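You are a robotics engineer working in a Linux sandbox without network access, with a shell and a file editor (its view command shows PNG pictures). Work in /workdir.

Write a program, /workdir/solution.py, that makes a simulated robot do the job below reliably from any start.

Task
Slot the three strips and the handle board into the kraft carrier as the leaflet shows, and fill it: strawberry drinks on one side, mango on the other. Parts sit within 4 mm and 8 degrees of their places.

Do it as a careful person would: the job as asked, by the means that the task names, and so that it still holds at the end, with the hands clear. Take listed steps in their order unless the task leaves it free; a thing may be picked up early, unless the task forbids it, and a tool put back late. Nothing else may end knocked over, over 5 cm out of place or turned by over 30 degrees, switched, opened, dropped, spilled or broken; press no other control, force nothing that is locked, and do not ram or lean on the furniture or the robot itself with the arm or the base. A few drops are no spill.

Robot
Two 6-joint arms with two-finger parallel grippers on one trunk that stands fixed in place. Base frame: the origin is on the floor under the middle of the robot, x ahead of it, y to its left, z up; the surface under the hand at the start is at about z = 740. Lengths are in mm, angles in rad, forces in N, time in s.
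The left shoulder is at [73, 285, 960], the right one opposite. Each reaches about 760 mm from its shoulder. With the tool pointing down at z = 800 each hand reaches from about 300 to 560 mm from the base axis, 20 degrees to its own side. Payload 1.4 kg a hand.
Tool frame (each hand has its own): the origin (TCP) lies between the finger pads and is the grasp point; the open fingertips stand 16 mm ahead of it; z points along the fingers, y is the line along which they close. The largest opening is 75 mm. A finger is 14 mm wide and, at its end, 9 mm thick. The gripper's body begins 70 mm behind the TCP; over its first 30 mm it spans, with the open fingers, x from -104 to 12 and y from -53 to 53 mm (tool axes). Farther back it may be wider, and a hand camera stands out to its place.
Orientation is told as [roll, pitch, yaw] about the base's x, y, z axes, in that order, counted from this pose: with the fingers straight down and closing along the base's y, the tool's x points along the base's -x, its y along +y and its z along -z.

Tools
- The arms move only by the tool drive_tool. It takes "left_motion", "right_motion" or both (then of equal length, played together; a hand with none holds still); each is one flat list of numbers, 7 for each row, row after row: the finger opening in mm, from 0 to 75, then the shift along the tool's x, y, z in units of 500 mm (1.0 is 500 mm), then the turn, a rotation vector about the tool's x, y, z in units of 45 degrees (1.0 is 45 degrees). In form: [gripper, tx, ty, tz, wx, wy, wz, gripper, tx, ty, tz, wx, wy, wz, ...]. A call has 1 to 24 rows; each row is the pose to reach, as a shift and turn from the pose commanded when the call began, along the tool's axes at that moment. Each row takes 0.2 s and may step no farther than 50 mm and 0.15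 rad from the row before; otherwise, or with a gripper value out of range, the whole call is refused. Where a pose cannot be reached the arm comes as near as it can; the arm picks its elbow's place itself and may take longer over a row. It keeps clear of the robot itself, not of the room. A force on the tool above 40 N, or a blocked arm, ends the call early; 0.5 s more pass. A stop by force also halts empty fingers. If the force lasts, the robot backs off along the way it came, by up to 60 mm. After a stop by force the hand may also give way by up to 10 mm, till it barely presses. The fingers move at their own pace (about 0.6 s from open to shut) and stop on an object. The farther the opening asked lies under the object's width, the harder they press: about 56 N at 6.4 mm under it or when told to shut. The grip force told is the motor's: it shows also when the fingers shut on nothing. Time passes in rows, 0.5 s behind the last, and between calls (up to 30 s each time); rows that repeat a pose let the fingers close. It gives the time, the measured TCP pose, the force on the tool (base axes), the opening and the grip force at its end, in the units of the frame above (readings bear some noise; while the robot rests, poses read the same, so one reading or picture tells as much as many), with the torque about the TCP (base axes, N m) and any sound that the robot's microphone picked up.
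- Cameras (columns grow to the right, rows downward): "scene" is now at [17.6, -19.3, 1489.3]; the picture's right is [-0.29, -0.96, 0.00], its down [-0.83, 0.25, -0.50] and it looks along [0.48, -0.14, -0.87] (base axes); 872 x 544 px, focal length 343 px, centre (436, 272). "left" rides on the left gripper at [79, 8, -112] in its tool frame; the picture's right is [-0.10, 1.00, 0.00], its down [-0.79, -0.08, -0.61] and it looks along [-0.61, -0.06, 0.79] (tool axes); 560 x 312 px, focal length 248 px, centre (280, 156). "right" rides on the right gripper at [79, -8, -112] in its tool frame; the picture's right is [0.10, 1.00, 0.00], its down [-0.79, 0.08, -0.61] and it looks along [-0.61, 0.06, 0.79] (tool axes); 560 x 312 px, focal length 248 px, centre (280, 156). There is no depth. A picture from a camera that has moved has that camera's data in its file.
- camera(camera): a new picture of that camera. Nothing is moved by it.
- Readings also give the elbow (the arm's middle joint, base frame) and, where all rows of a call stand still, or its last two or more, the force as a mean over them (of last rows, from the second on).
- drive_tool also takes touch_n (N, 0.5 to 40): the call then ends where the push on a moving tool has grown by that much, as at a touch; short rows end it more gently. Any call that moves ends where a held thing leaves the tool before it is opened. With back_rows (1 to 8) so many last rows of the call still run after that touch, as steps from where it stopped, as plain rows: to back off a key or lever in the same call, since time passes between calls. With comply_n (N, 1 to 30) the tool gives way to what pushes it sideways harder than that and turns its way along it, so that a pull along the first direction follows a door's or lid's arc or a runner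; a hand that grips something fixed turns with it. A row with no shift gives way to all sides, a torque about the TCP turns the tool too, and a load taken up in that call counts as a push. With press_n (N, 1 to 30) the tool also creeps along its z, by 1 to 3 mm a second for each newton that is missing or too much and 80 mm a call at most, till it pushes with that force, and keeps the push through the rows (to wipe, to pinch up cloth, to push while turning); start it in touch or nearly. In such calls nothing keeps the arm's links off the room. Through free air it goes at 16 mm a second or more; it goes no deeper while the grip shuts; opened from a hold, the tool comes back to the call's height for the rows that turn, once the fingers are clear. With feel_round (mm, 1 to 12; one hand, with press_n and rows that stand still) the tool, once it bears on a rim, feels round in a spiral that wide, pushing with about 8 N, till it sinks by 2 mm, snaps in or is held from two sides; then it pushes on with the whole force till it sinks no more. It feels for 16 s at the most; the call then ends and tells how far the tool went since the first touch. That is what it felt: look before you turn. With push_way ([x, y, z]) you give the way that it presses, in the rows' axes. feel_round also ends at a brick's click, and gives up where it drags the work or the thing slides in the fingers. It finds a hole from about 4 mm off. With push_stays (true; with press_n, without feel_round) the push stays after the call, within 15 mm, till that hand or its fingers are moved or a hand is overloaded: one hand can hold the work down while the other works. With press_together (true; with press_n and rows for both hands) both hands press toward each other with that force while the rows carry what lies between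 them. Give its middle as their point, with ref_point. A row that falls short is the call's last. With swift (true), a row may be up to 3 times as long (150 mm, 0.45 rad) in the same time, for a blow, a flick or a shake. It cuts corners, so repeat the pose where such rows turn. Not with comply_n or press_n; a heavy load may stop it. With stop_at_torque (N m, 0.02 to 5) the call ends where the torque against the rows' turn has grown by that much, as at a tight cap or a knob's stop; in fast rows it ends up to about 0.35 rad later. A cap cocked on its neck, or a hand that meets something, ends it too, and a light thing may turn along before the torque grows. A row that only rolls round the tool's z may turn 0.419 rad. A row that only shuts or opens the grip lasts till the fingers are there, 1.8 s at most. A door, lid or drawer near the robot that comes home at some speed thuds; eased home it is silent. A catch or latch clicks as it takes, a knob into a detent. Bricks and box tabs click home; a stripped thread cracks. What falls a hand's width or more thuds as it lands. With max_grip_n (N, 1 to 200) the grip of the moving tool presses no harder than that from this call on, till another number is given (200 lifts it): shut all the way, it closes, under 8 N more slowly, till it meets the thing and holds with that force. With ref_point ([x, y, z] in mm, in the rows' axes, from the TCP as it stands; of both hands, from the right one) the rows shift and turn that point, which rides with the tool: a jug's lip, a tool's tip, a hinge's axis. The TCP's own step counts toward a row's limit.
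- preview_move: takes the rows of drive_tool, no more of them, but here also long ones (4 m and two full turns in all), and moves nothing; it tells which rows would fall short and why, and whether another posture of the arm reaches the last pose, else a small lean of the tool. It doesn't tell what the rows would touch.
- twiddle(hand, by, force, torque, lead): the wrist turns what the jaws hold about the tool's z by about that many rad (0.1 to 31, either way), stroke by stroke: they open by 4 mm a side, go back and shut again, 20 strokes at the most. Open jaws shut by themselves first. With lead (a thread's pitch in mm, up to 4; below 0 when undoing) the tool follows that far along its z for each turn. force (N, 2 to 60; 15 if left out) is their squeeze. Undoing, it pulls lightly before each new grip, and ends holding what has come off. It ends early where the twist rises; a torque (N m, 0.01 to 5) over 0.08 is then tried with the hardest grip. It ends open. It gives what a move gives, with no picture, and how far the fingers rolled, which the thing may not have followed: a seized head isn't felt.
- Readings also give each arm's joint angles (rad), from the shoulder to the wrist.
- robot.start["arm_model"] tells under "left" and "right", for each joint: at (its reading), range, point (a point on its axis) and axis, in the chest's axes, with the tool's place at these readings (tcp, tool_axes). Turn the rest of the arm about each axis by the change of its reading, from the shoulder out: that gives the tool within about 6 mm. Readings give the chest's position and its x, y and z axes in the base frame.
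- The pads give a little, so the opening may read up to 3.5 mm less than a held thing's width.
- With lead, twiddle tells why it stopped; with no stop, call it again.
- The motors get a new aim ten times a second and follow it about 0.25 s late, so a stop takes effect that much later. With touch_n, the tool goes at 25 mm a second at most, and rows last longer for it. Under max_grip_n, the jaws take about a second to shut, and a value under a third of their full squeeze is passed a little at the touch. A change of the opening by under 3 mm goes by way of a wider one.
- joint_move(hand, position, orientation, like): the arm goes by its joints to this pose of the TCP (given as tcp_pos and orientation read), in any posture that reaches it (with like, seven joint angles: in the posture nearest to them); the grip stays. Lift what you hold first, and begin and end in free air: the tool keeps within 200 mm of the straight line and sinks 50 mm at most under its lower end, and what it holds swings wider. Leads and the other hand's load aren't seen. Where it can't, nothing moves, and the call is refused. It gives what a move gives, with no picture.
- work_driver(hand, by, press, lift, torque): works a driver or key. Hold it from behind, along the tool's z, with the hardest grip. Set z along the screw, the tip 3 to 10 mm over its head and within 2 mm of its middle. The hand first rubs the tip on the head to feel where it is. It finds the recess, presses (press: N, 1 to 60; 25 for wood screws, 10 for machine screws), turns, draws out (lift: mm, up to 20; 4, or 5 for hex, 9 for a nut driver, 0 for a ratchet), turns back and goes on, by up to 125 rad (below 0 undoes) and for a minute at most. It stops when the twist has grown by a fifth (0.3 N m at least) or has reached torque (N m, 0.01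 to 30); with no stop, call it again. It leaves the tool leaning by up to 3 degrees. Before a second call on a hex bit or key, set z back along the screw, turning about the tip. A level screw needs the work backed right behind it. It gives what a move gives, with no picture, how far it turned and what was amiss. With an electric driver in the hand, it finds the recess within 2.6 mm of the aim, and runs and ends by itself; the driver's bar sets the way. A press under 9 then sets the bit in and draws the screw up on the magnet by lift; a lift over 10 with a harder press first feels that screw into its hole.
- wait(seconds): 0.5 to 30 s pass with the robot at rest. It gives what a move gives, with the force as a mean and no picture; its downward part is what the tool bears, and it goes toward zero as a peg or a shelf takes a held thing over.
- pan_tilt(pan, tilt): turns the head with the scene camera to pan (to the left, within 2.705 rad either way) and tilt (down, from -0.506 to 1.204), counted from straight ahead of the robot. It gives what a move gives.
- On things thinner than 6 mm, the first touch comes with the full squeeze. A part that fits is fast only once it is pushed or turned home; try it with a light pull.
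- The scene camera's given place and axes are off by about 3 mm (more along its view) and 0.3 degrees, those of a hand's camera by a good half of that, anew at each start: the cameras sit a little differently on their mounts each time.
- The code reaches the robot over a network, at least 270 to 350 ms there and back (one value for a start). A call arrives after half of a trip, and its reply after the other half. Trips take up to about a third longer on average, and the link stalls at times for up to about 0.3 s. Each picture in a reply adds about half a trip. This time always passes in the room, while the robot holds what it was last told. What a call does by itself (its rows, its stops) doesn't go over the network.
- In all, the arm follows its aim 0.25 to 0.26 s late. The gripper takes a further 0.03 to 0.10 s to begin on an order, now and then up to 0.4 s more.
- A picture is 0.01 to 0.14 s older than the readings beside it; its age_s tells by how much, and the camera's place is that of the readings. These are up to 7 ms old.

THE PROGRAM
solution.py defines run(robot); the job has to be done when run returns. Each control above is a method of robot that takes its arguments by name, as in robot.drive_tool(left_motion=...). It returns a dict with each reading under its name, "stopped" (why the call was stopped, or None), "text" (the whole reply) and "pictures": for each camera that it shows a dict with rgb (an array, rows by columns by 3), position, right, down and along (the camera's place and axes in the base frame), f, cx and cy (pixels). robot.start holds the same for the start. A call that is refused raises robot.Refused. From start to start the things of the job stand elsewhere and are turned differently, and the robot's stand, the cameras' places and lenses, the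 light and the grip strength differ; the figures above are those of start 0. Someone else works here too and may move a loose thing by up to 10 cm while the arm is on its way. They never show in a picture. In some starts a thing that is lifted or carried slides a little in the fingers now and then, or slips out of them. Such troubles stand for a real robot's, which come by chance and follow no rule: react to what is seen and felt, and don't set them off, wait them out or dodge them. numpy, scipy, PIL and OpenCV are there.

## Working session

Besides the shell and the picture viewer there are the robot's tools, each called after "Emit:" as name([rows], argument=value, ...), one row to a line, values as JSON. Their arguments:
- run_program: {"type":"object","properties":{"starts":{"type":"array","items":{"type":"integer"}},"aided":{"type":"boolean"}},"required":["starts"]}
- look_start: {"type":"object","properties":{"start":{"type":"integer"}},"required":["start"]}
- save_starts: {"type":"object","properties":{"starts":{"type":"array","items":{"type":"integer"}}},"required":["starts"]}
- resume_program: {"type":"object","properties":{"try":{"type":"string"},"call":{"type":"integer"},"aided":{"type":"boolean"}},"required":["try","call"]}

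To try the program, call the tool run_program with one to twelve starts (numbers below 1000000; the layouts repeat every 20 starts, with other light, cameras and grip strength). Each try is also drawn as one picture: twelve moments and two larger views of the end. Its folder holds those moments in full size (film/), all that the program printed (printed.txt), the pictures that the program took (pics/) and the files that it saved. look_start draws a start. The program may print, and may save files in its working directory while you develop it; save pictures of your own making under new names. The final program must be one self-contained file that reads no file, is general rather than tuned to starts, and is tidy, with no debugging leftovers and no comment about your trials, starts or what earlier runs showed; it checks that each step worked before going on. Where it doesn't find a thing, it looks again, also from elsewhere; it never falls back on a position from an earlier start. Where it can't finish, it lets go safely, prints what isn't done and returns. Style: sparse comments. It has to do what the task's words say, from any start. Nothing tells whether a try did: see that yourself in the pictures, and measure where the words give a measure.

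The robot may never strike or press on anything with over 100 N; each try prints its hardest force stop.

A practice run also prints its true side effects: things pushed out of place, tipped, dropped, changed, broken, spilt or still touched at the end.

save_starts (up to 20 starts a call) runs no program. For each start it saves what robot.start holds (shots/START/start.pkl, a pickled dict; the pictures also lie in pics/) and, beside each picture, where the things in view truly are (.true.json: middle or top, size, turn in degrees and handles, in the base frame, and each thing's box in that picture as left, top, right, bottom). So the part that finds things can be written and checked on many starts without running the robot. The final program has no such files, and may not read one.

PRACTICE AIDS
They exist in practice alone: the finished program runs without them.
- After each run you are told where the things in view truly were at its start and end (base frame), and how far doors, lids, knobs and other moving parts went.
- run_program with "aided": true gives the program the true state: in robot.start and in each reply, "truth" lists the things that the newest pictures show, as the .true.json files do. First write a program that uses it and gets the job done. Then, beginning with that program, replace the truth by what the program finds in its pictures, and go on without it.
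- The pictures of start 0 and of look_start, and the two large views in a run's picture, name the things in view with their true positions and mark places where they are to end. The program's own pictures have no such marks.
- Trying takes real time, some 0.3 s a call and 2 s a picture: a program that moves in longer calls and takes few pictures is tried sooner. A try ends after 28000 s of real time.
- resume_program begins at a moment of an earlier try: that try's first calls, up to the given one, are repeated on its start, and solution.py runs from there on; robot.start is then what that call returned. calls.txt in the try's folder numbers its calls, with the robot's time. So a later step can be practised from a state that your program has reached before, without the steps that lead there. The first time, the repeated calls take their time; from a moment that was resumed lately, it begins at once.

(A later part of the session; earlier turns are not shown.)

```bash
cd /workdir; cat src/job.py
```

```text
ON_TABLE, UPRIGHT = spread_of(8, 8, .2, .1, .1, 4), spread_of(8, 8, .2, .1, .1, .01)
NUDGED, SHOVED, SHOVED_ROUND = spread_of(1, 1, 0, 0, 0, .6), spread_of(8, 8, 0, 0, 0, 4), spread_of(8, 8, 0, 0, 0, 0)
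NEAR, FAR = (150, -560), (720, 400)
TILTS, SWINGS = np.radians(np.arange(-14, 57, 7)), np.radians(np.arange(-105, 106, 15))
STAGES = {STRIP: (50, 40, 32, 12, -2), BOARD: (58, 40, 30, 20, 10, -2), BOTTLE: (59, 48, 38, 20, -1)}


def cap_grip(tilt):
    """The hand's pose on a bottle's cap, with the fingertips just clear of its shoulder."""
    overlap = max((7.2 - 7 * abs(np.sin(tilt))) / np.cos(tilt), 3)
    return hand_pose((0, 0, 81.7), 0, tilt) @ pose((1, 0, overlap - 14.5))


def worth(room, free):
    return np.where((room > .02) & (free > 1), 25 * np.minimum(room, .2) + .4 * np.minimum(free, 10), -99)


class Job(Station):
    def __init__(self, robot):
        super().__init__(robot)
        self.carrier, self.rack, self.stand = self.thing(CARRIER), self.thing(RACK), self.thing(STAND)
        self.leaflets = [self.thing(LEAFLET) for _ in range(2)]
        self.strips, self.board = [self.thing(STRIP) for _ in range(3)], self.thing(BOARD)
        self.bottles = {flavour: [self.thing(BOTTLE) for _ in range(4)] for flavour in FLAVOURS}
        for strip, T in zip(self.strips, RACKED):
            strip.put(T, spread_of(1.5, .3, .2, 2, .2, .3), self.rack)
        self.board.put(pose(Z * FLOOR), spread_of(1.5, .3, .2, 2, .2, .2), self.stand)
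        self.homes = {card: (card.parent, card.local) for card in (*self.strips, self.board)}
        self.parts = [*self.strips, self.board, *self.bottles[FLAVOURS[0]], *self.bottles[FLAVOURS[1]]]
        self.calibrated, self.near_side, self.cell = [], None, None

    def set_down(self, body, fit):
        body.put(flat(*fit.T[:2, 3], yaw_of(fit.T)), UPRIGHT if body.shape is BOTTLE else ON_TABLE)

    def survey(self):
        """Finds everything that stands on the table in a picture from the head."""
        for arm in self.arms:
            self.park(arm)
        view = self.look()
        if not self.leaflets[0].known:
            for leaflet, fit in zip(self.leaflets, find_leaflets(view)):
                self.set_down(leaflet, fit)
        for body in (self.carrier, self.rack, self.stand):
            self.find_holder(view, body)
        self.find_drinks(view)
        return view

    def find_holder(self, view, body):
        shape, parts = self.whole(body)
        others = [other for other in self.standing(parts) if other[0] is not BOTTLE]
        if not body.known:
            self.set_down(body, find_brown(view, shape, NEAR, FAR, -np.pi / 2, others))
        else:
            there = body.T[:2, 3]
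            fit = find_brown(view, shape, there - 130, there + 130, yaw_of(body.T), others)
            if fit.score > refine(view, shape, body.T, body.T, loose_root(), others, (3, 2)).score + 3:
                self.set_down(body, fit)
            else:
                body.loosen(NUDGED * 4)
        if not self.measure(view, body, .4, shape=shape, but=parts):
            body.known = False
            raise Trouble('the carrier, the rack or the stand is not to be seen')

    def find_drinks(self, view):
        colours = tints(view)
        loose = {flavour: [b for b in bottles if b.parent is None] for flavour, bottles in self.bottles.items()}
        for flavour, bottles in loose.items():
            for bottle in bottles:
                bottle.known = bottle.known and capped(view, colours[flavour], bottle.T) and self.measure(view, bottle, .55)
        found = find_bottles(view, NEAR, FAR, self.standing())
        for flavour, bottles in loose.items():
            fits = [fit for kind, fit in found if kind == flavour and fit.share > .58]
            for bottle, fit in zip([b for b in bottles if not b.known], fits):
                self.set_down(bottle, fit)
                self.measure(view, bottle)

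    def calibrate(self, arm):
        """Finds the hand's camera on its mount from the fingers, and the joints' errors from the things."""
        for _ in range(3):
            self.face(arm, self.carrier, (270, 380), 29)
            view = self.look(arm, masked=False)
            if arm.grip > 60:
                self.measure(view, arm.fingers, shape=finger_shape(arm.width))
            self.mask(view)
            if self.locate(view):
                self.take_in(view)
                self.calibrated.append(arm)
                return
        raise Trouble(f'the {arm.hand} camera does not find the things')

    def face(self, arm, body, distances=(170, 280), margin=25.0):
        """Brings the hand's camera to a new place with a good view of the body."""
        self.park(self.other(arm))
        points = apply(body.T, body.shape.lines[::len(body.shape.lines) // 12, 0])
        T = self.viewpoint(arm, points, lambda view: self.sharpness(view, body), distances, margin, stay=False)
        if T is None:
            raise Trouble(f'the {arm.hand} hand finds no place to look from')
        self.travel(arm, T)

    def arrive(self, arm):
        """A first picture after a long way."""
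        view = self.look(arm)
        self.locate(view)
        return view

    def see_whole(self, view, body, need, jolt=None):
        """Measures the cards that stand in a thing, as each may lean, and then all of it together."""
        for part in self.whole(body)[1][1:]:
            if part.shape is not BOTTLE:
                self.measure(view, part, .62)
        shape, parts = self.whole(body)
        return self.measure(view, body, need, jolt, shape, parts)

    def see(self, view, body):
        """Makes sure of a thing's place; returns whether it is in the picture's field at all."""
        shape, parts = self.whole(body)
        if len(view.marks(shape, body.T, self.standing(parts))[0]) < 35:
            return False
        if not self.see_whole(view, body, .52, SHOVED_ROUND if body.shape is BOTTLE else SHOVED):
            raise Trouble('a thing is not where it was')
        return True

    def take_in(self, view, but=()):
        """Measures whatever else the picture shows well."""
        for thing in self.things:
            if thing.known and thing.parent is None and thing.shape is not LEAFLET and thing not in but:
                U = view.pixels(apply(thing.T, thing.shape.middle))
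                if view.open_at(U) and np.linalg.norm(thing.T[:3, 3] - view.T[:3, 3]) < 400:
                    self.see_whole(view, thing, .65)

    def find_lost(self, card):
        """Looks for a card that left the fingers: in its holder, and in its seat."""
        for holder, T in (self.homes[card], (self.carrier, self.open_seats(card)[0])):
            for arm in self.arms:
                card.put(T, spread_of(4, .4, 2, 2, 2, .5), holder)
                self.face(arm, card)
                card.known = False
                view = self.arrive(arm)
                self.see(view, holder)
                card.known = self.measure(view, card, .58)
                if card.known:
                    return
                break
        raise Trouble('a card is lost')

    def rate(self, arm, poses, width, but=()):
        """For each group of poses: the room to the joints' limits, and to the things round the first pose."""
        poses = np.array(poses)
        q, room = arm.solve(poses.reshape(-1, 4, 4))
        room, free = room.reshape(poses.shape[:2]).min(1), np.full(len(poses), -9.0)
        if (room > 0).any():
            free[room > 0] = self.clearance(arm, q[::poses.shape[1]][room > 0], width, but=but)[:, 0]
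        return room, free

    def seats(self, part):
        """Where the part may go, in the carrier's frame."""
        if part is self.board:
            return [pose(Z * FLOOR, turn(Z * a)) for a in (0, np.pi)]
        if part.shape is STRIP:
            return [pose((SLOTS_X[self.strips.index(part)], 0, FLOOR), turn(Z * a)) for a in (np.pi / 2, -np.pi / 2)]
        if self.near_side is None:
            self.near_side = -1 if self.carrier.T[0, 1] > 0 else 1
        side = self.near_side * (1 if part in self.bottles[FLAVOURS[0]] else -1)
        return [pose((x, side * CELLS_Y, FLOOR)) for x in CELLS_X]

    def open_seats(self, part):
        taken = [other.local[:3, 3] for other in self.whole(self.carrier)[1] if other.shape is part.shape and other is not part]
        return [seat for seat in self.seats(part) if all(np.linalg.norm(p - seat[:3, 3]) > 15 for p in taken)]

    def seated(self, part):
        if not part.known or part.parent is not self.carrier:
            return False
        level = np.cos(np.radians(6))
        return any(np.linalg.norm(T[:3, 3]) < 3.5 and T[2, 2] > level and (part.shape is BOTTLE or T[0, 0] > level)
                   for T in (inverse(seat) @ part.local for seat in self.seats(part)))

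    def rate_seats(self, arm, part, seats, grips):
        """How good each seat is with each grip."""
        poses = np.array([self.carrier.T @ seat @ G for seat in seats for G in grips])
        width, but = (34, [part]) if part.shape is BOTTLE else (12, [part, self.carrier, *self.strips])
        return worth(*self.rate(arm, np.stack([poses, raised(poses, 68)], 1), width, but)).reshape(len(seats), -1)

    def plan_card(self, card):
        """The hand for the card, and its pose on it."""
        height, places = (51, (10,)) if card.shape is STRIP else (106, (-35, -18, 0, 15))
        grips, dislike = [], []
        for flip in (0, np.pi):
            for tilt in range(-10, 71, 5):
                for along in places:
                    grips.append(pose(R=turn(Z * flip)) @ hand_pose((along, 0, height), 0, np.radians(tilt)))
                    dislike.append(abs(tilt - 12) / 10 + abs(along) / 25)
        options = []
        for arm in self.arms:
            pick = worth(*self.rate(arm, [[card.T @ G, raised(card.T @ G, 30)] for G in grips], 22, [card]))
            total = pick + self.rate_seats(arm, card, self.open_seats(card), grips).max(0) - dislike
            options.append((total.max(), arm, grips[total.argmax()]))
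        best = max(options, key=lambda option: option[0])
        if best[0] < -50:
            raise Trouble('no hand reaches both a card and its place')
        return best[1:]

    def cap_grips(self, T, rise, width, but):
        """For each hand and tilt, how good the best heading is for holding a bottle at T, and that grip."""
        worths, best = [], []
        for arm in self.arms:
            bearing = np.arctan2(*(T[:3, 3] - arm.chain.points[0])[1::-1]) - yaw_of(T)
            grips = np.array([[pose(R=turn(Z * (bearing + a))) @ cap_grip(tilt) for a in SWINGS] for tilt in TILTS])
            poses = T @ grips.reshape(-1, 4, 4)
            value = worth(*self.rate(arm, np.stack([poses, raised(poses, rise)], 1), width, but))
            value = value.reshape(len(TILTS), -1) - .5 * np.abs(SWINGS) - np.abs(TILTS - .25)[:, None] * 2
            worths.append(value.max(1))
            best.append(grips[np.arange(len(TILTS)), value.argmax(1)])
        return np.concatenate(worths), np.concatenate(best)

    def plan_bottle(self, flavour):
        """The next bottle of this flavour, the hand for it, and the hand's pose on it."""
        bottles = [b for b in self.bottles[flavour] if b.known and not self.seated(b)]
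        if not bottles:
            raise Trouble(f'a {flavour} drink is not to be seen')
        cells = self.open_seats(bottles[0])
        picks = [self.cap_grips(b.T, 50, 42, [b]) for b in bottles]
        places = [self.cap_grips(self.carrier.T @ cell, 70, 34, bottles)[0] for cell in cells]
        total = np.array([[pick[0] + place for place in places] for pick in picks])
        i, j = max(zip(*linear_sum_assignment(-total.max(2))), key=lambda pair: total[pair].max())
        k = total[i, j].argmax()
        if total[i, j, k] < -50:
            i, k = np.unravel_index(np.argmax([pick[0] for pick in picks]), (len(picks), 2 * len(TILTS)))
            if picks[i][0][k] < -50:
                raise Trouble('no hand reaches a bottle')
        self.cell = cells[j]
        return bottles[i], self.arms[k // len(TILTS)], picks[i][1][k]

    def plan_seat(self, arm):
        """The seat for what the hand holds, as it now sits in the fingers."""
        part, seats, dislike = arm.load, self.open_seats(arm.load), 0
        if part.shape is BOTTLE:
            hand = inverse(part.local)
            bearing = np.arctan2(*(self.carrier.T[:3, 3] - arm.chain.points[0])[1::-1])
            ahead, swings = bearing - yaw_of(self.carrier.T) - np.arctan2(-hand[0, 1], hand[1, 1]), np.radians(np.arange(-110, 111, 5))
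            dislike = np.ravel([.5 * np.abs(swings) + 20 * (np.linalg.norm(cell[:3, 3] - self.cell[:3, 3]) > 1) for cell in seats])
            seats = [cell @ pose(R=turn(Z * (ahead + a))) for cell in seats for a in swings]
        value = self.rate_seats(arm, part, seats, [inverse(part.local)])[:, 0] - dislike
        return seats[value.argmax()] if value.max() > -50 else None

    def clear_spots(self, radius):
        """Spots on the table with nothing but its bare top round them, those nearest to the middle first."""
        view = self.survey()
        spots, disc = grid((250, -400), (520, 300), 15.0), grid((-1, -1), (1, 1), .25)
        disc = np.c_[radius * disc[np.linalg.norm(disc, axis=1) <= 1], np.zeros((np.linalg.norm(disc, axis=1) <= 1).sum())]
        spots = spots[lookup(view, tints(view)['table'], on_table(spots)[:, None] + disc).min(1) > .3]
        for shape, T in self.standing([arm.load for arm in self.arms]):
            spots = spots[gap(shape, T, on_table(spots, 15)) > radius + 6]
        return spots[np.argsort(np.linalg.norm(spots - (340, 0), axis=1))]

    def set_aside(self, arm):
        """Stands the bottle in the hand on a bare spot, if it can be one from which a hand can take it to its cell."""
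        bottle, options = arm.load, []
        spots, grip = self.clear_spots(28), inverse(bottle.local)
        place = np.max([self.cap_grips(self.carrier.T @ cell, 70, 34, [bottle])[0] for cell in self.open_seats(bottle)], 0)
        for spot in spots[::max(len(spots) // 60, 1)]:
            bearing = np.arctan2(*(spot - arm.chain.points[0, :2])[::-1]) - np.arctan2(-grip[0, 1], grip[1, 1])
            poses = np.array([flat(*spot, bearing + a) for a in SWINGS])
            value = worth(*self.rate(arm, np.stack([poses @ grip, raised(poses @ grip, 55)], 1), 42, [bottle])) - .5 * np.abs(SWINGS)
            if value.max() > -50:
                onward = (self.cap_grips(poses[0], 50, 42, [bottle])[0] + place).max()
                options.append((value.max() + onward, poses[value.argmax()]))
                if onward > 12 and len(options) > 5:
                    break
        if not options:
            raise Trouble('there is no spot to stand a bottle on')
        self.put_down(arm, max(options, key=lambda option: option[0])[1])

    def put_down(self, arm, T):
        part = arm.load
        self.travel(arm, raised(T @ inverse(part.local), 50))
        view = self.arrive(arm)
        self.take_in(view)
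        self.see_load(view, part)
        for height in (8, -2):
            arm.slide(raised(T @ inverse(part.local), height), 8, free=height > 0)
        arm.slide(arm.T, free=False)
        arm.jaws(42)
        arm.load = None
        self.set_down(part, Fit(part.T))
        arm.slide(raised(arm.T, self.headroom(arm, arm.T, 30, 55)), 12)

    def pick(self, part, arm, grip):
        holder = part.parent
        arm.grip = 42.0 if part.shape is BOTTLE else 22.0
        self.travel(arm, raised(part.T @ grip, self.headroom(arm, part.T @ grip, 30, 55)))
        for height in (16, 0):
            view = self.arrive(arm) if height else self.look(arm)
            self.see(view, holder or part)
            self.take_in(view, [holder or part])
            arm.settle(raised(part.T @ grip, height), 2.5 if height else 1.3)
        arm.jaws(0)
        if not arm.holding(part.shape):
            raise Trouble('the fingers missed a part')
        self.take(arm, part)
        arm.slide(raised(arm.T, self.headroom(arm, arm.T, 25, 75)), 12)
        self.check_load(arm)
        self.see_load(self.look(arm), part)

    def take(self, arm, part):
        """Notes that the part now rides in the fingers, squared up between their pads."""
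        part.hand_to(arm)
        arm.load, L = part, part.local
        if part.shape is BOTTLE:
            part.loosen(spread_of(1, 1, .5, 1.5, 1.5, 0, about=pose(Z * 81)))
        else:
            normal = Y * np.sign(L[1, 1])
            R = turn(np.cross(L[:3, 1], normal)) @ L[:3, :3]
            pinch = inverse(L)[:3, 3] * (1, 0, 1)
            part.loosen(spread_of(.4, 20, .4, 20, .6, 20, about=pose(pinch)))
            part.tie(arm, pose(-R @ pinch, R), sigmas(99, .15, 99, .25, 99, .25))
        arm.unsettle(.5)

    def see_load(self, view, part):
        if self.measure(view, part, .45, spread_of(3, .2, 3, .5, 6, .5, about=inverse(part.local) @ pose(Z * 8))) is False:
            raise Trouble('the part in the fingers is not as it should be')

    def watch(self, arm, part, seat):
        """Has the other hand look at the part and the carrier from the side; returns that hand in a list, if it can."""
        other = self.other(arm)
        points = np.vstack([apply(part.T, part.shape.lines[::5, 0]), apply(self.carrier.T, np.c_[rectangle(100, 80), np.full(4, RIM)])])
        arm.ahead = arm.chain.solve([self.aim(part, seat, height) for height in (0, 45)], arm.q)[0]
        try:
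            T = self.viewpoint(other, points, lambda view: self.sharpness(view, part) + .5 * self.sharpness(view, self.carrier), (200, 380))
        finally:
            arm.ahead = []
        if T is None:
            self.park(other)
            return []
        if other.miss(T) > 1:
            self.travel(other, T)
        self.sight(part, [self.arrive(other)])
        return [other]

    def unsure(self, part):
        """The doubt in where the part's foot is over the carrier."""
        J = part.against(self.carrier)[:2]
        return np.sqrt(np.linalg.eigvalsh(J @ self.belief.P @ J.T)[-1])

    def sight(self, part, views):
        seen = [self.see(view, self.carrier) for view in views]
        for view in views:
            self.see_load(view, part)
        return any(seen)

    def aim(self, part, seat, height, aside=0.0):
        return self.carrier.T @ pose((0, aside * np.sign(seat[1, 3]), height)) @ seat @ inverse(part.local)

    def off(self, part, seat):
        return unstep(inverse(self.carrier.T @ seat) @ part.T)

    def line_up(self, arm, part, seat, height, eyes):
        within = 1.3 if part.shape is BOTTLE else .9
        for _ in range(4):
            arm.settle(self.aim(part, seat, height), within, point=part.local[:3, 3], rise=.3)
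            if not self.sight(part, [self.look(eye) for eye in eyes]):
                raise Trouble('no camera sees the carrier')
            d = self.off(part, seat)
            if np.abs(d[:2]).max() < 1.3 * within and np.abs(d[3:]).max() < .025 * within:
                break

    def lower(self, arm, part, seat, heights):
        """Lowers the part from stage to stage; returns whether nothing held it up."""
        for height in heights:
            for _ in range(2):
                ran = arm.slide(self.aim(part, seat, height), 5, free=False)
                self.check_load(arm)
                if not ran:
                    return False
                if self.off(part, seat)[2] < max(height + 3, 1.8):
                    break
            else:
                return self.off(part, seat)[2] < 7
        return True

    def approach(self, arm, part, seat):
        """The pose over the seat to come to first: high, and clear of what stands in the carrier."""
        hover = STAGES[part.shape][0]
        shifts = np.array([(hover + up, aside) for up in range(6, 60, 8) for aside in ((10, 20, 30) if seat[1, 3] else (0,))])
        poses = np.array([self.aim(part, seat, *shift) for shift in shifts])
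        q, room = arm.solve(poses)
        value = np.minimum(self.clearance(arm, q)[:, 0], 16) + shifts @ (.1, -.1) + 100 * np.minimum(room, .06)
        return poses[(value - 99 * (room < 0)).argmax()]

    def jostle(self):
        self.carrier.loosen(NUDGED)
        for part in self.whole(self.carrier)[1][1:]:
            part.loosen(spread_of(.1, .1, 0, .5, 0, 0))

    def insert(self, arm, part, seat):
        hover, *stages = STAGES[part.shape]
        self.travel(arm, self.approach(arm, part, seat))
        blind = not self.sight(part, [self.arrive(arm)])
        if blind:
            self.watch(arm, part, seat)
        arm.slide(self.aim(part, seat, hover + 6, 4), 15)
        eyes = [arm] + (self.watch(arm, part, seat) if blind or part.shape is not BOTTLE or self.unsure(part) > 1.2 else [])
        for _ in range(5):
            self.line_up(arm, part, seat, hover, eyes)
            done = self.lower(arm, part, seat, stages)
            self.jostle()
            if done:
                self.sight(part, [self.look(eyes[-1])])
                if np.abs(self.off(part, seat)[:3]).max() < 8:
                    return eyes
            part.loosen(spread_of(.3, .1, .5, .2, 1, .2, about=inverse(part.local)))
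            arm.slide(raised(arm.T, hover - self.off(part, seat)[2]), 8, free=False)
            self.sight(part, [self.look(eye) for eye in eyes])
        raise Trouble('a part would not go in')

    def release(self, arm, part, seat, eyes):
        arm.slide(arm.T, free=False)
        arm.jaws(34 if part.shape is BOTTLE else 14)
        arm.load = None
        play = spread_of(.8, .8, .5, 1, 1, .01) if part.shape is BOTTLE else spread_of(.6, .25, 1, .7, .7, .3)
        part.put(seat, play, self.carrier)
        self.jostle()
        arm.unsettle(.5)
        arm.slide(raised(arm.T, self.headroom(arm, arm.T, 30, 60)), 12)
        view = self.look(eyes[-1])
        self.see(view, self.carrier)
        if self.measure(view, part, .38, spread_of(1, 1, 8, 2, 3, .01)) is False:
            raise Trouble('a part is not in its place')

    def advance(self):
        """Does the next step of the job; returns False when none is left."""
        for arm in self.arms:
            if arm.load:
                part, seat = arm.load, self.plan_seat(arm)
                if seat is not None:
                    self.release(arm, part, seat, self.insert(arm, part, seat))
                elif part.shape is BOTTLE:
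                    self.set_aside(arm)
                else:
                    raise Trouble('the hand does not reach the place for its card')
                return True
        for card in (*self.strips, self.board):
            if not card.known:
                self.find_lost(card)
            if not self.seated(card):
                self.pick(card, *self.plan_card(card))
                return True
        for flavour, bottles in self.bottles.items():
            if not all(map(self.seated, bottles)):
                self.pick(*self.plan_bottle(flavour))
                return True
        return False

    def withdraw(self, arm):
        """Takes the hand straight up out of whatever it was doing."""
        if arm.load and not arm.holding(arm.load.shape):
            arm.load.hand_to(None)
            arm.load.known, arm.load = False, None
        if not arm.load and arm.grip == 0:
            arm.jaws(arm.width + 12)
        if arm.T[2, 3] < self.CLUTTER + 60:
            arm.slide(raised(arm.T, self.headroom(arm, arm.T, 10, 70)), 12, free=False)

    def take_stock(self, doubtful):
        for arm in self.arms:
            self.withdraw(arm)
            if doubtful and arm in self.calibrated:
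                arm.doubt(.2)
                self.calibrated.remove(arm)
        self.survey()
        for arm in self.arms[::-1]:
            if arm not in self.calibrated:
                self.calibrate(arm)

    def work(self):
        """Goes through the job, taking stock of the table at first, after any trouble and at the end."""
        troubles, most, upset = 0, 0, True
        for _ in range(120):
            try:
                if upset:
                    self.take_stock(troubles % 3 == 2)
                if not self.advance():
                    if upset:
                        return
                    upset = True
                else:
                    upset = False
            except (Trouble, self.robot.Refused) as trouble:
                print('Looking again:', trouble)
                troubles, upset = troubles + 1, True
            done = sum(map(self.seated, self.parts))
            if done > most:
                troubles, most = 0, done
            if troubles > 5:
                return
```

```bash
cd /workdir; cat src/head.py src/geom.py src/chain.py src/vis.py
```

```text
"""Builds the drinks carrier (three strips, the handle board) and fills it with strawberry and mango drinks.

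Things are found by fitting their edges to the pictures. A Kalman filter ties these fits to the arms' joint
readings, so that every part can be lined up by eye before it is lowered. Lengths are in mm, angles in rad.
"""
import heapq

import cv2
import numpy as np
from scipy.optimize import linear_sum_assignment
from scipy.spatial.transform import Rotation

TABLE = 740.0
CARD, FLOOR, RIM = 2.5, 4.0, 50.0
SLOTS_X = (-43.0, 0.0, 43.0)
CELLS_X, CELLS_Y = (-65.2, -21.5, 21.5, 65.2), 22.0
FLAVOURS = ('strawberry', 'mango')
STATES = 160
DOWN = np.diag([-1.0, 1.0, -1.0])
X, Y, Z = np.eye(3)


class Trouble(Exception):
    pass


def turn(v):
    return Rotation.from_rotvec(np.asarray(v, float)).as_matrix()


def turn_vector(R):
    return Rotation.from_matrix(R).as_rotvec()


def pose(p=(0, 0, 0), R=np.eye(3)):
    T = np.eye(4)
    T[:3, :3], T[:3, 3] = R, p
    return T


def inverse(T):
    return pose(-T[:3, :3].T @ T[:3, 3], T[:3, :3].T)


def apply(T, P):
    return np.asarray(P, float) @ T[:3, :3].T + T[:3, 3]


def flat(x, y, yaw, z=TABLE):
    return pose((x, y, z), turn(Z * yaw))


def step(d):
    return pose(d[:3], turn(d[3:]))


def unstep(T):
    return np.r_[T[:3, 3], turn_vector(T[:3, :3])]


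def yaw_of(T):
    return float(np.arctan2(T[1, 0], T[0, 0]))


def wrap(a, period=2 * np.pi):
    return (a + period / 2) % period - period / 2


def unit(v):
    return v / np.maximum(np.linalg.norm(v, axis=-1, keepdims=True), 1e-9)


def raised(T, height):
    return pose(Z * height) @ T


def hand_pose(p, yaw, tilt=0.0, roll=0.0):
    """Fingers down and closing across the heading yaw; tilt points them forward along it."""
    return pose(p, Rotation.from_euler('ZYX', [yaw, -tilt, roll]).as_matrix() @ DOWN)


class Chain:
    """Kinematics of one arm, for many postures at once."""

    def __init__(self, start, hand):
        model = start['arm_model'][hand]
        self.used = [i for i, a in enumerate(model['axis']) if np.linalg.norm(a) > .5]
        chest = pose(start['chest position'], Rotation.from_matrix(np.transpose(start['chest axes'])).as_matrix())
        self.at = np.array(model['at'])[self.used]
        self.low, self.high = np.array(model['range'])[self.used].T
        self.points = apply(chest, np.array(model['point'])[self.used])
        self.axes = unit(np.array(model['axis'])[self.used]) @ chest[:3, :3].T
        self.tool = chest @ pose(model['tcp'], Rotation.from_matrix(np.transpose(model['tool_axes'])).as_matrix())

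    def frames(self, q):
        """Tool poses, and a point on and the direction of each joint's axis."""
        q = np.atleast_2d(q)
        T, points, axes = np.tile(np.eye(4), (len(q), 1, 1)), [], []
        for p, a, angle in zip(self.points, self.axes, (q - self.at).T):
            points.append(T[:, :3, :3] @ p + T[:, :3, 3])
            axes.append(T[:, :3, :3] @ a)
            K = np.cross(np.eye(3), a)
            S = np.tile(np.eye(4), (len(q), 1, 1))
            S[:, :3, :3] += np.sin(angle)[:, None, None] * K + (1 - np.cos(angle))[:, None, None] * (K @ K)
            S[:, :3, 3] = p - S[:, :3, :3] @ p
            T = T @ S
        return T @ self.tool, np.stack(points, 1), np.stack(axes, 1)

    def forward(self, q):
        return self.frames(q)[0][0]

    def solve(self, goals, seed=None, offset=0.0):
        """Joint angles for the poses, and how far inside the joints' ranges each lies (below 0: out of reach)."""
        goals = np.reshape(goals, (-1, 4, 4))
        if seed is None:
            q = np.tile([0, .6, 1.3, 1.0, np.pi / 2, 0], (len(goals), 1))
            way = goals[:, :3, 3] - 170 * goals[:, :3, 2] - 44 * goals[:, :3, 0] - self.points[0]
            bearing = np.arctan2(way[:, 1], way[:, 0])
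            q[:, 0] = bearing * self.axes[0, 2]
            q[:, 5] = wrap(np.arctan2(-goals[:, 0, 1], goals[:, 1, 1]) - bearing) * -self.axes[0, 2]
        else:
            q = np.array(np.broadcast_to(seed, (len(goals), 6)))
        for _ in range(30):
            T, points, axes = self.frames(q)
            miss = np.c_[goals[:, :3, 3] - T[:, :3, 3],
                         200 * turn_vector(goals[:, :3, :3] @ T[:, :3, :3].transpose(0, 2, 1))]
            if np.abs(miss).max() < .01:
                break
            Jt = np.concatenate([np.cross(axes, T[:, None, :3, 3] - points), 200 * axes], 2)
            d = np.linalg.solve(Jt @ Jt.transpose(0, 2, 1) + 30 * np.eye(6), Jt @ miss[..., None])[..., 0]
            q = np.clip(q + d / np.maximum(1, np.abs(d).max(1, keepdims=True) / .4), self.low - .1, self.high + .1)
            q[:, 2] = np.maximum(q[:, 2], .32)
        read = q - offset
        room = np.minimum(np.minimum(read - self.low, self.high - read).min(1), (read[:, 2] - .4) / 2)
        return q, np.where(np.abs(miss).max(1) < .3, room, -1)


class Prism:
    """Outlines in the frame's xy plane, drawn out from z0 to z1."""

    def __init__(self, loops, z0, z1, frame=np.eye(4)):
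        self.loops = [np.array(l, float) for l in loops]
        self.a = np.vstack(self.loops)
        self.b = np.vstack([np.roll(l, -1, 0) for l in self.loops])
        self.z0, self.z1, self.frame = z0, z1, frame

    def edges(self, levels=None, uprights=True):
        lift = lambda P, z: np.c_[P, np.full(len(P), z)]
        E = [np.stack([lift(self.a, z), lift(self.b, z)], 1) for z in levels or (self.z0, self.z1)]
        if uprights:
            E.append(np.stack([lift(self.a, self.z0), lift(self.a, self.z1)], 1))
        return apply(self.frame, np.vstack(E))

    def hides(self, eye, P):
        back = inverse(self.frame)
        P, eye = apply(back, P), apply(back, eye)
        d = eye - P
        d[np.abs(d[:, 2]) < 1e-6, 2] = 1e-6
        t = np.sort(np.c_[self.z0 + .02 - P[:, 2], self.z1 - .02 - P[:, 2]] / d[:, 2:], 1)
        t0, t1 = np.maximum(t[:, 0], .4 / np.linalg.norm(d, axis=1)), np.minimum(t[:, 1], 1)
        out = np.zeros(len(P), bool)
        k = np.flatnonzero(t1 > t0)
        s, u = P[k, :2] + d[k, :2] * t0[k, None], d[k, :2] * (t1 - t0)[k, None]
        e = self.b - self.a
        w = self.a[None] - s[:, None]
        den = u[:, None, 0] * e[:, 1] - u[:, None, 1] * e[:, 0]
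        den[np.abs(den) < 1e-12] = 1e-12
        along = (w[..., 0] * e[:, 1] - w[..., 1] * e[:, 0]) / den
        across = (w[..., 0] * u[:, None, 1] - w[..., 1] * u[:, None, 0]) / den
        cut = (across >= 0) & (across < 1) & (along > 0)
        out[k] = (cut & (along < 1)).any(1) | (cut.sum(1) % 2 == 1)
        return out


def rectangle(w, d, x=0.0, y=0.0):
    return [(x - w / 2, y - d / 2), (x + w / 2, y - d / 2), (x + w / 2, y + d / 2), (x - w / 2, y + d / 2)]


def pieces(edges, counts):
    """Cuts each edge into about so many pieces; gives their middles and (shortened) half spans."""
    n = np.rint(counts).astype(int)
    which = np.repeat(np.arange(len(edges)), n)
    k = np.arange(len(which)) - np.repeat(np.cumsum(n) - n, n)
    span = (edges[which, 1] - edges[which, 0]) / n[which, None]
    return edges[which, 0] + span * (k[:, None] + .5), span * .4


def hidden(eye, P, bodies):
    """Which of the points one of the bodies, each a shape and its pose, hides from the eye."""
    out = np.zeros(len(P), bool)
    for shape, T in bodies:
        back = inverse(T)
        e, Q = apply(back, eye), apply(back, P)
        near = ~out & (np.linalg.norm(np.cross(unit(Q - e), shape.middle - e), axis=1) < shape.radius)
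        if near.any():
            out[near] = shape.hides(e, Q[near])
    return out


def camera_pose(pic):
    R = np.array([pic['right'], pic['down'], pic['along']], float).T
    return pose(pic['position'], Rotation.from_matrix(R).as_matrix())


class View:
    """A picture, its camera's pose T, and the mask of the pixels that the robot itself doesn't cover."""

    def __init__(self, pic, camera=None):
        self.camera, self.T, self.slopes = camera, camera.T if camera else camera_pose(pic), None
        self.f, self.c = pic['f'], np.array([pic['cx'], pic['cy']]) - .5
        self.rgb = np.ascontiguousarray(pic['rgb'][..., :3])
        self.tone = np.sqrt(self.rgb.astype(np.float32) + 8) * 22
        self.size = np.array(self.rgb.shape[1::-1])
        self.free = np.ones(self.rgb.shape[:2], np.uint8)

    def pixels(self, P):
        C = apply(inverse(self.T), P)
        return C[..., :2] / np.maximum(C[..., 2:], 1.0) * self.f + self.c

    def rays(self, U):
        U = np.atleast_2d(U)
        return unit(np.c_[(U - self.c) / self.f, np.ones(len(U))] @ self.T[:3, :3].T)

    def on_level(self, U, z):
        d = self.rays(U)
        return self.T[:3, 3] + d * ((z - self.T[2, 3]) / np.minimum(d[:, 2], -1e-3))[:, None]

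    def sample(self, image, U):
        flat_ = U.reshape(-1, U.shape[-2], 2).astype(np.float32)
        out = cv2.remap(image, flat_[..., 0], flat_[..., 1], cv2.INTER_LINEAR, borderMode=cv2.BORDER_REPLICATE)
        return out.reshape(U.shape[:-1] + image.shape[2:])

    def open_at(self, U):
        inside = ((U > 2) & (U < self.size - 3)).all(-1)
        I = np.clip(np.rint(U), 0, self.size - 1).astype(int)
        return inside & (self.free[I[..., 1], I[..., 0]] > 0)

    def cover(self, hulls=(), balls=(), rim=2):
        covered, back = np.zeros_like(self.free), inverse(self.T)
        for hull in hulls:
            if apply(back, hull)[:, 2].min() > 15:
                cv2.fillConvexPoly(covered, cv2.convexHull(np.rint(self.pixels(hull)).astype(np.int32)), 1)
        for ball in balls:
            depth = apply(back, ball[:3])[2]
            if depth > ball[3] + 15:
                cv2.circle(covered, tuple(int(u) for u in self.pixels(ball[:3])), int(ball[3] * self.f / depth), 1, -1)
        self.free &= 1 - cv2.dilate(covered, np.ones((2 * rim + 1,) * 2))

    def marks(self, shape, T, others=(), piece=7.0):
        """Short visible pieces of the shape's edges: middles and half spans in the shape's frame."""
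        E = shape.edges(apply(inverse(T), self.T[:3, 3]))
        depth = apply(inverse(self.T) @ T, E)[..., 2]
        size = np.linalg.norm(np.diff(self.pixels(apply(T, E)), axis=1)[:, 0], axis=1)
        keep = (depth.min(1) > 5) & (size > 1.5)
        mid, half = pieces(E[keep], np.clip(size[keep] / piece, 1, 60))
        P = apply(T, np.vstack([mid - half, mid + half]))
        ok = self.open_at(self.pixels(P))
        ok[ok] = ~hidden(self.T[:3, 3], P[ok], [(shape, T), *others])
        ok = ok.reshape(2, -1).all(0)
        return mid[ok], half[ok]

    def normals(self, T, mid, half):
        U = self.pixels(apply(T, mid))
        t = self.pixels(apply(T, mid + half)) - U
        return U, t, unit(t[:, ::-1] * [-1, 1])

    def edge_profiles(self, U, t, n, reach):
        """Edge strength across each mark, in half pixels from -reach to reach."""
        s = np.arange(-2 * reach - 1, 2 * reach + 2) / 2
        grid = U[:, None, None] + np.linspace(-1, 1, 5)[:, None, None] * t[:, None, None] + s[:, None] * n[:, None, None]
        colour = self.sample(self.tone, grid).mean(1)
        colour = cv2.GaussianBlur(colour, (5, 1), .9)
        g = colour[:, 2:] - colour[:, :-2]
        grey = g.mean(-1, keepdims=True)
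        strength = np.sqrt(grey[..., 0] ** 2 + 1.5 * ((g - grey) ** 2).sum(-1))
        return strength * self.open_at(grid[:, 2, 1:-1])

    def jacobian(self, T, mid, n):
        M = inverse(self.T) @ T
        C = apply(M, mid)
        g = np.c_[n, -(n * C[:, :2]).sum(1) / C[:, 2]] * (self.f / C[:, 2:]) @ M[:3, :3]
        return np.c_[g, np.cross(mid, g)]

    def slope_maps(self):
        if self.slopes is None:
            soft = cv2.GaussianBlur(self.tone, (0, 0), .7)
            gx, gy = (cv2.Sobel(soft, cv2.CV_32F, a, 1 - a) / 8 for a in (1, 0))
            maps = []
            for a in np.arange(12) * np.pi / 12:
                on = np.linalg.norm(gx * np.cos(a) + gy * np.sin(a), axis=2)
                off = np.linalg.norm(gy * np.cos(a) - gx * np.sin(a), axis=2)
                g = np.maximum(on - 1.5 * off, 0).astype(np.float32)
                g = cv2.dilate(g / (g + 12), np.ones((2, 2)))
                maps.append(cv2.GaussianBlur(g - cv2.blur(g, (15, 15)), (0, 0), 1.0))
            self.slopes = np.array(maps)
        return self.slopes


def peaks(strength, reach, keep=6):
    a, b, c = strength[:, :-2], strength[:, 1:-1], strength[:, 2:]
    height = np.where((b > a) & (b >= c) & (a > 0) & (c > 0), b, 0)
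    where = (np.arange(1, strength.shape[1] - 1) + .5 * (a - c) / np.minimum(a - 2 * b + c, -1e-6)) / 2 - reach
    best = np.argsort(-height, 1)[:, :keep]
    height = np.take_along_axis(height, best, 1)
    return np.where(height > 0, np.take_along_axis(where, best, 1), 1e3), height ** 2 / (height ** 2 + 36)


class Fit:
    """A fitted pose; share is the part of its count edge marks that met an edge, info and pull feed the filter."""

    def __init__(self, T, score=-1e3, share=0.0, count=0, info=None, pull=None):
        self.T, self.score, self.share, self.count, self.info, self.pull = T, score, share, count, info, pull
        self.rough = False


def refine(view, shape, T, prior, root, others=(), reaches=(5, 3, 2)):
    """Fits the pose T to the picture's edges; root's columns are the one-sigma steps from prior."""
    weight = np.linalg.pinv(root)
    for reach in reaches:
        mid, half = view.marks(shape, T, others)
        if len(mid) < 4:
            return Fit(T)
        U, t, n = view.normals(T, mid, half)
        S, W = peaks(view.edge_profiles(U, t, n, reach), reach, min(6, 2 * reach))
        J, away = view.jacobian(T, mid, n), unstep(inverse(prior) @ T)
        A, x0, x = J @ root, weight @ away, np.zeros(root.shape[1])
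        for sigma in np.geomspace(reach * .4, .5, 8):
            r = S - (A @ x)[:, None]
            like = W * np.exp(-.5 * (r / sigma) ** 2)
            like /= like.sum(1, keepdims=True) + .15
            sure, k = like.sum(1), .4 / sigma ** 2
            x += np.linalg.solve(k * A.T @ (A * sure[:, None]) + np.eye(len(x)), k * A.T @ (like * r).sum(1) - x0 - x)
        T = T @ step(root @ x)
    hit = (W * np.exp(-.5 * ((S - (A @ x)[:, None]) / .6) ** 2)).max(1)
    info = k * J.T @ (J * sure[:, None])
    return Fit(T, hit.sum() - .3 * len(hit) - .5 * ((x0 + x) ** 2).sum(), hit.mean(), len(hit),
               info, k * J.T @ (like * S).sum(1) + info @ away)


def search(view, shape, T, root, others=(), tries=6):
    """Like refine, but tries poses all over the range that root allows wherever that is wider than a few pixels."""
    mid, half = view.marks(shape, T, others)
    if len(mid) < 6:
        return Fit(T)
    some = np.linspace(0, len(mid) - 1, min(len(mid), 220)).astype(int)
    U, _, n = view.normals(T, mid[some], half[some])
    A = np.stack([view.jacobian(T, mid[some], np.tile(e, (len(U), 1))) for e in np.eye(2)], 1) @ root
    _, sizes, axes = np.linalg.svd((A * n[..., None]).sum(1) / np.sqrt(len(U)), full_matrices=False)
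    if sizes[0] < 1.3:
        return refine(view, shape, T, T, root, others)
    pitch = 1.4
    while np.prod(2 * np.floor(3.3 * sizes / pitch) + 1) > 1.2e5:
        pitch *= 1.1
    x = np.stack(np.meshgrid(*(np.arange(-k, k + 1) * pitch / max(size, 1e-6) for size, k in
                               zip(sizes, np.floor(3.3 * sizes / pitch)))), -1).reshape(-1, 6)
    x = x[(x ** 2).sum(1) < 14]
    maps = view.slope_maps() * view.free
    maps[:, [0, -1]] = maps[:, :, [0, -1]] = 0
    kind = np.rint(np.arctan2(n[:, 1], n[:, 0]) / np.pi * 12).astype(int) % 12
    scores, shifts = -.0015 * (x ** 2).sum(1), (x @ axes).astype(np.float32)
    for k, u, a in zip(kind, U.astype(np.float32) + .5, A.astype(np.float32)):
        column, row = (np.clip(shifts @ a[i] + u[i], 0, view.size[i] - 1).astype(np.int32) for i in (0, 1))
        scores += maps[k][row, column] / len(U)
    fits = [refine(view, shape, T, T, root, others)]
    for _ in range(tries):
        i = scores.argmax()
        if scores[i] > -1:
            fits.append(refine(view, shape, T @ step(root @ shifts[i]), T, root, others))
        scores[np.linalg.norm((x - x[i]) * sizes, axis=1) < max(3.5, 1.5 * pitch)] = -1
    best = max(fits, key=lambda fit: fit.score)
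    best.rough = True
    return best
```

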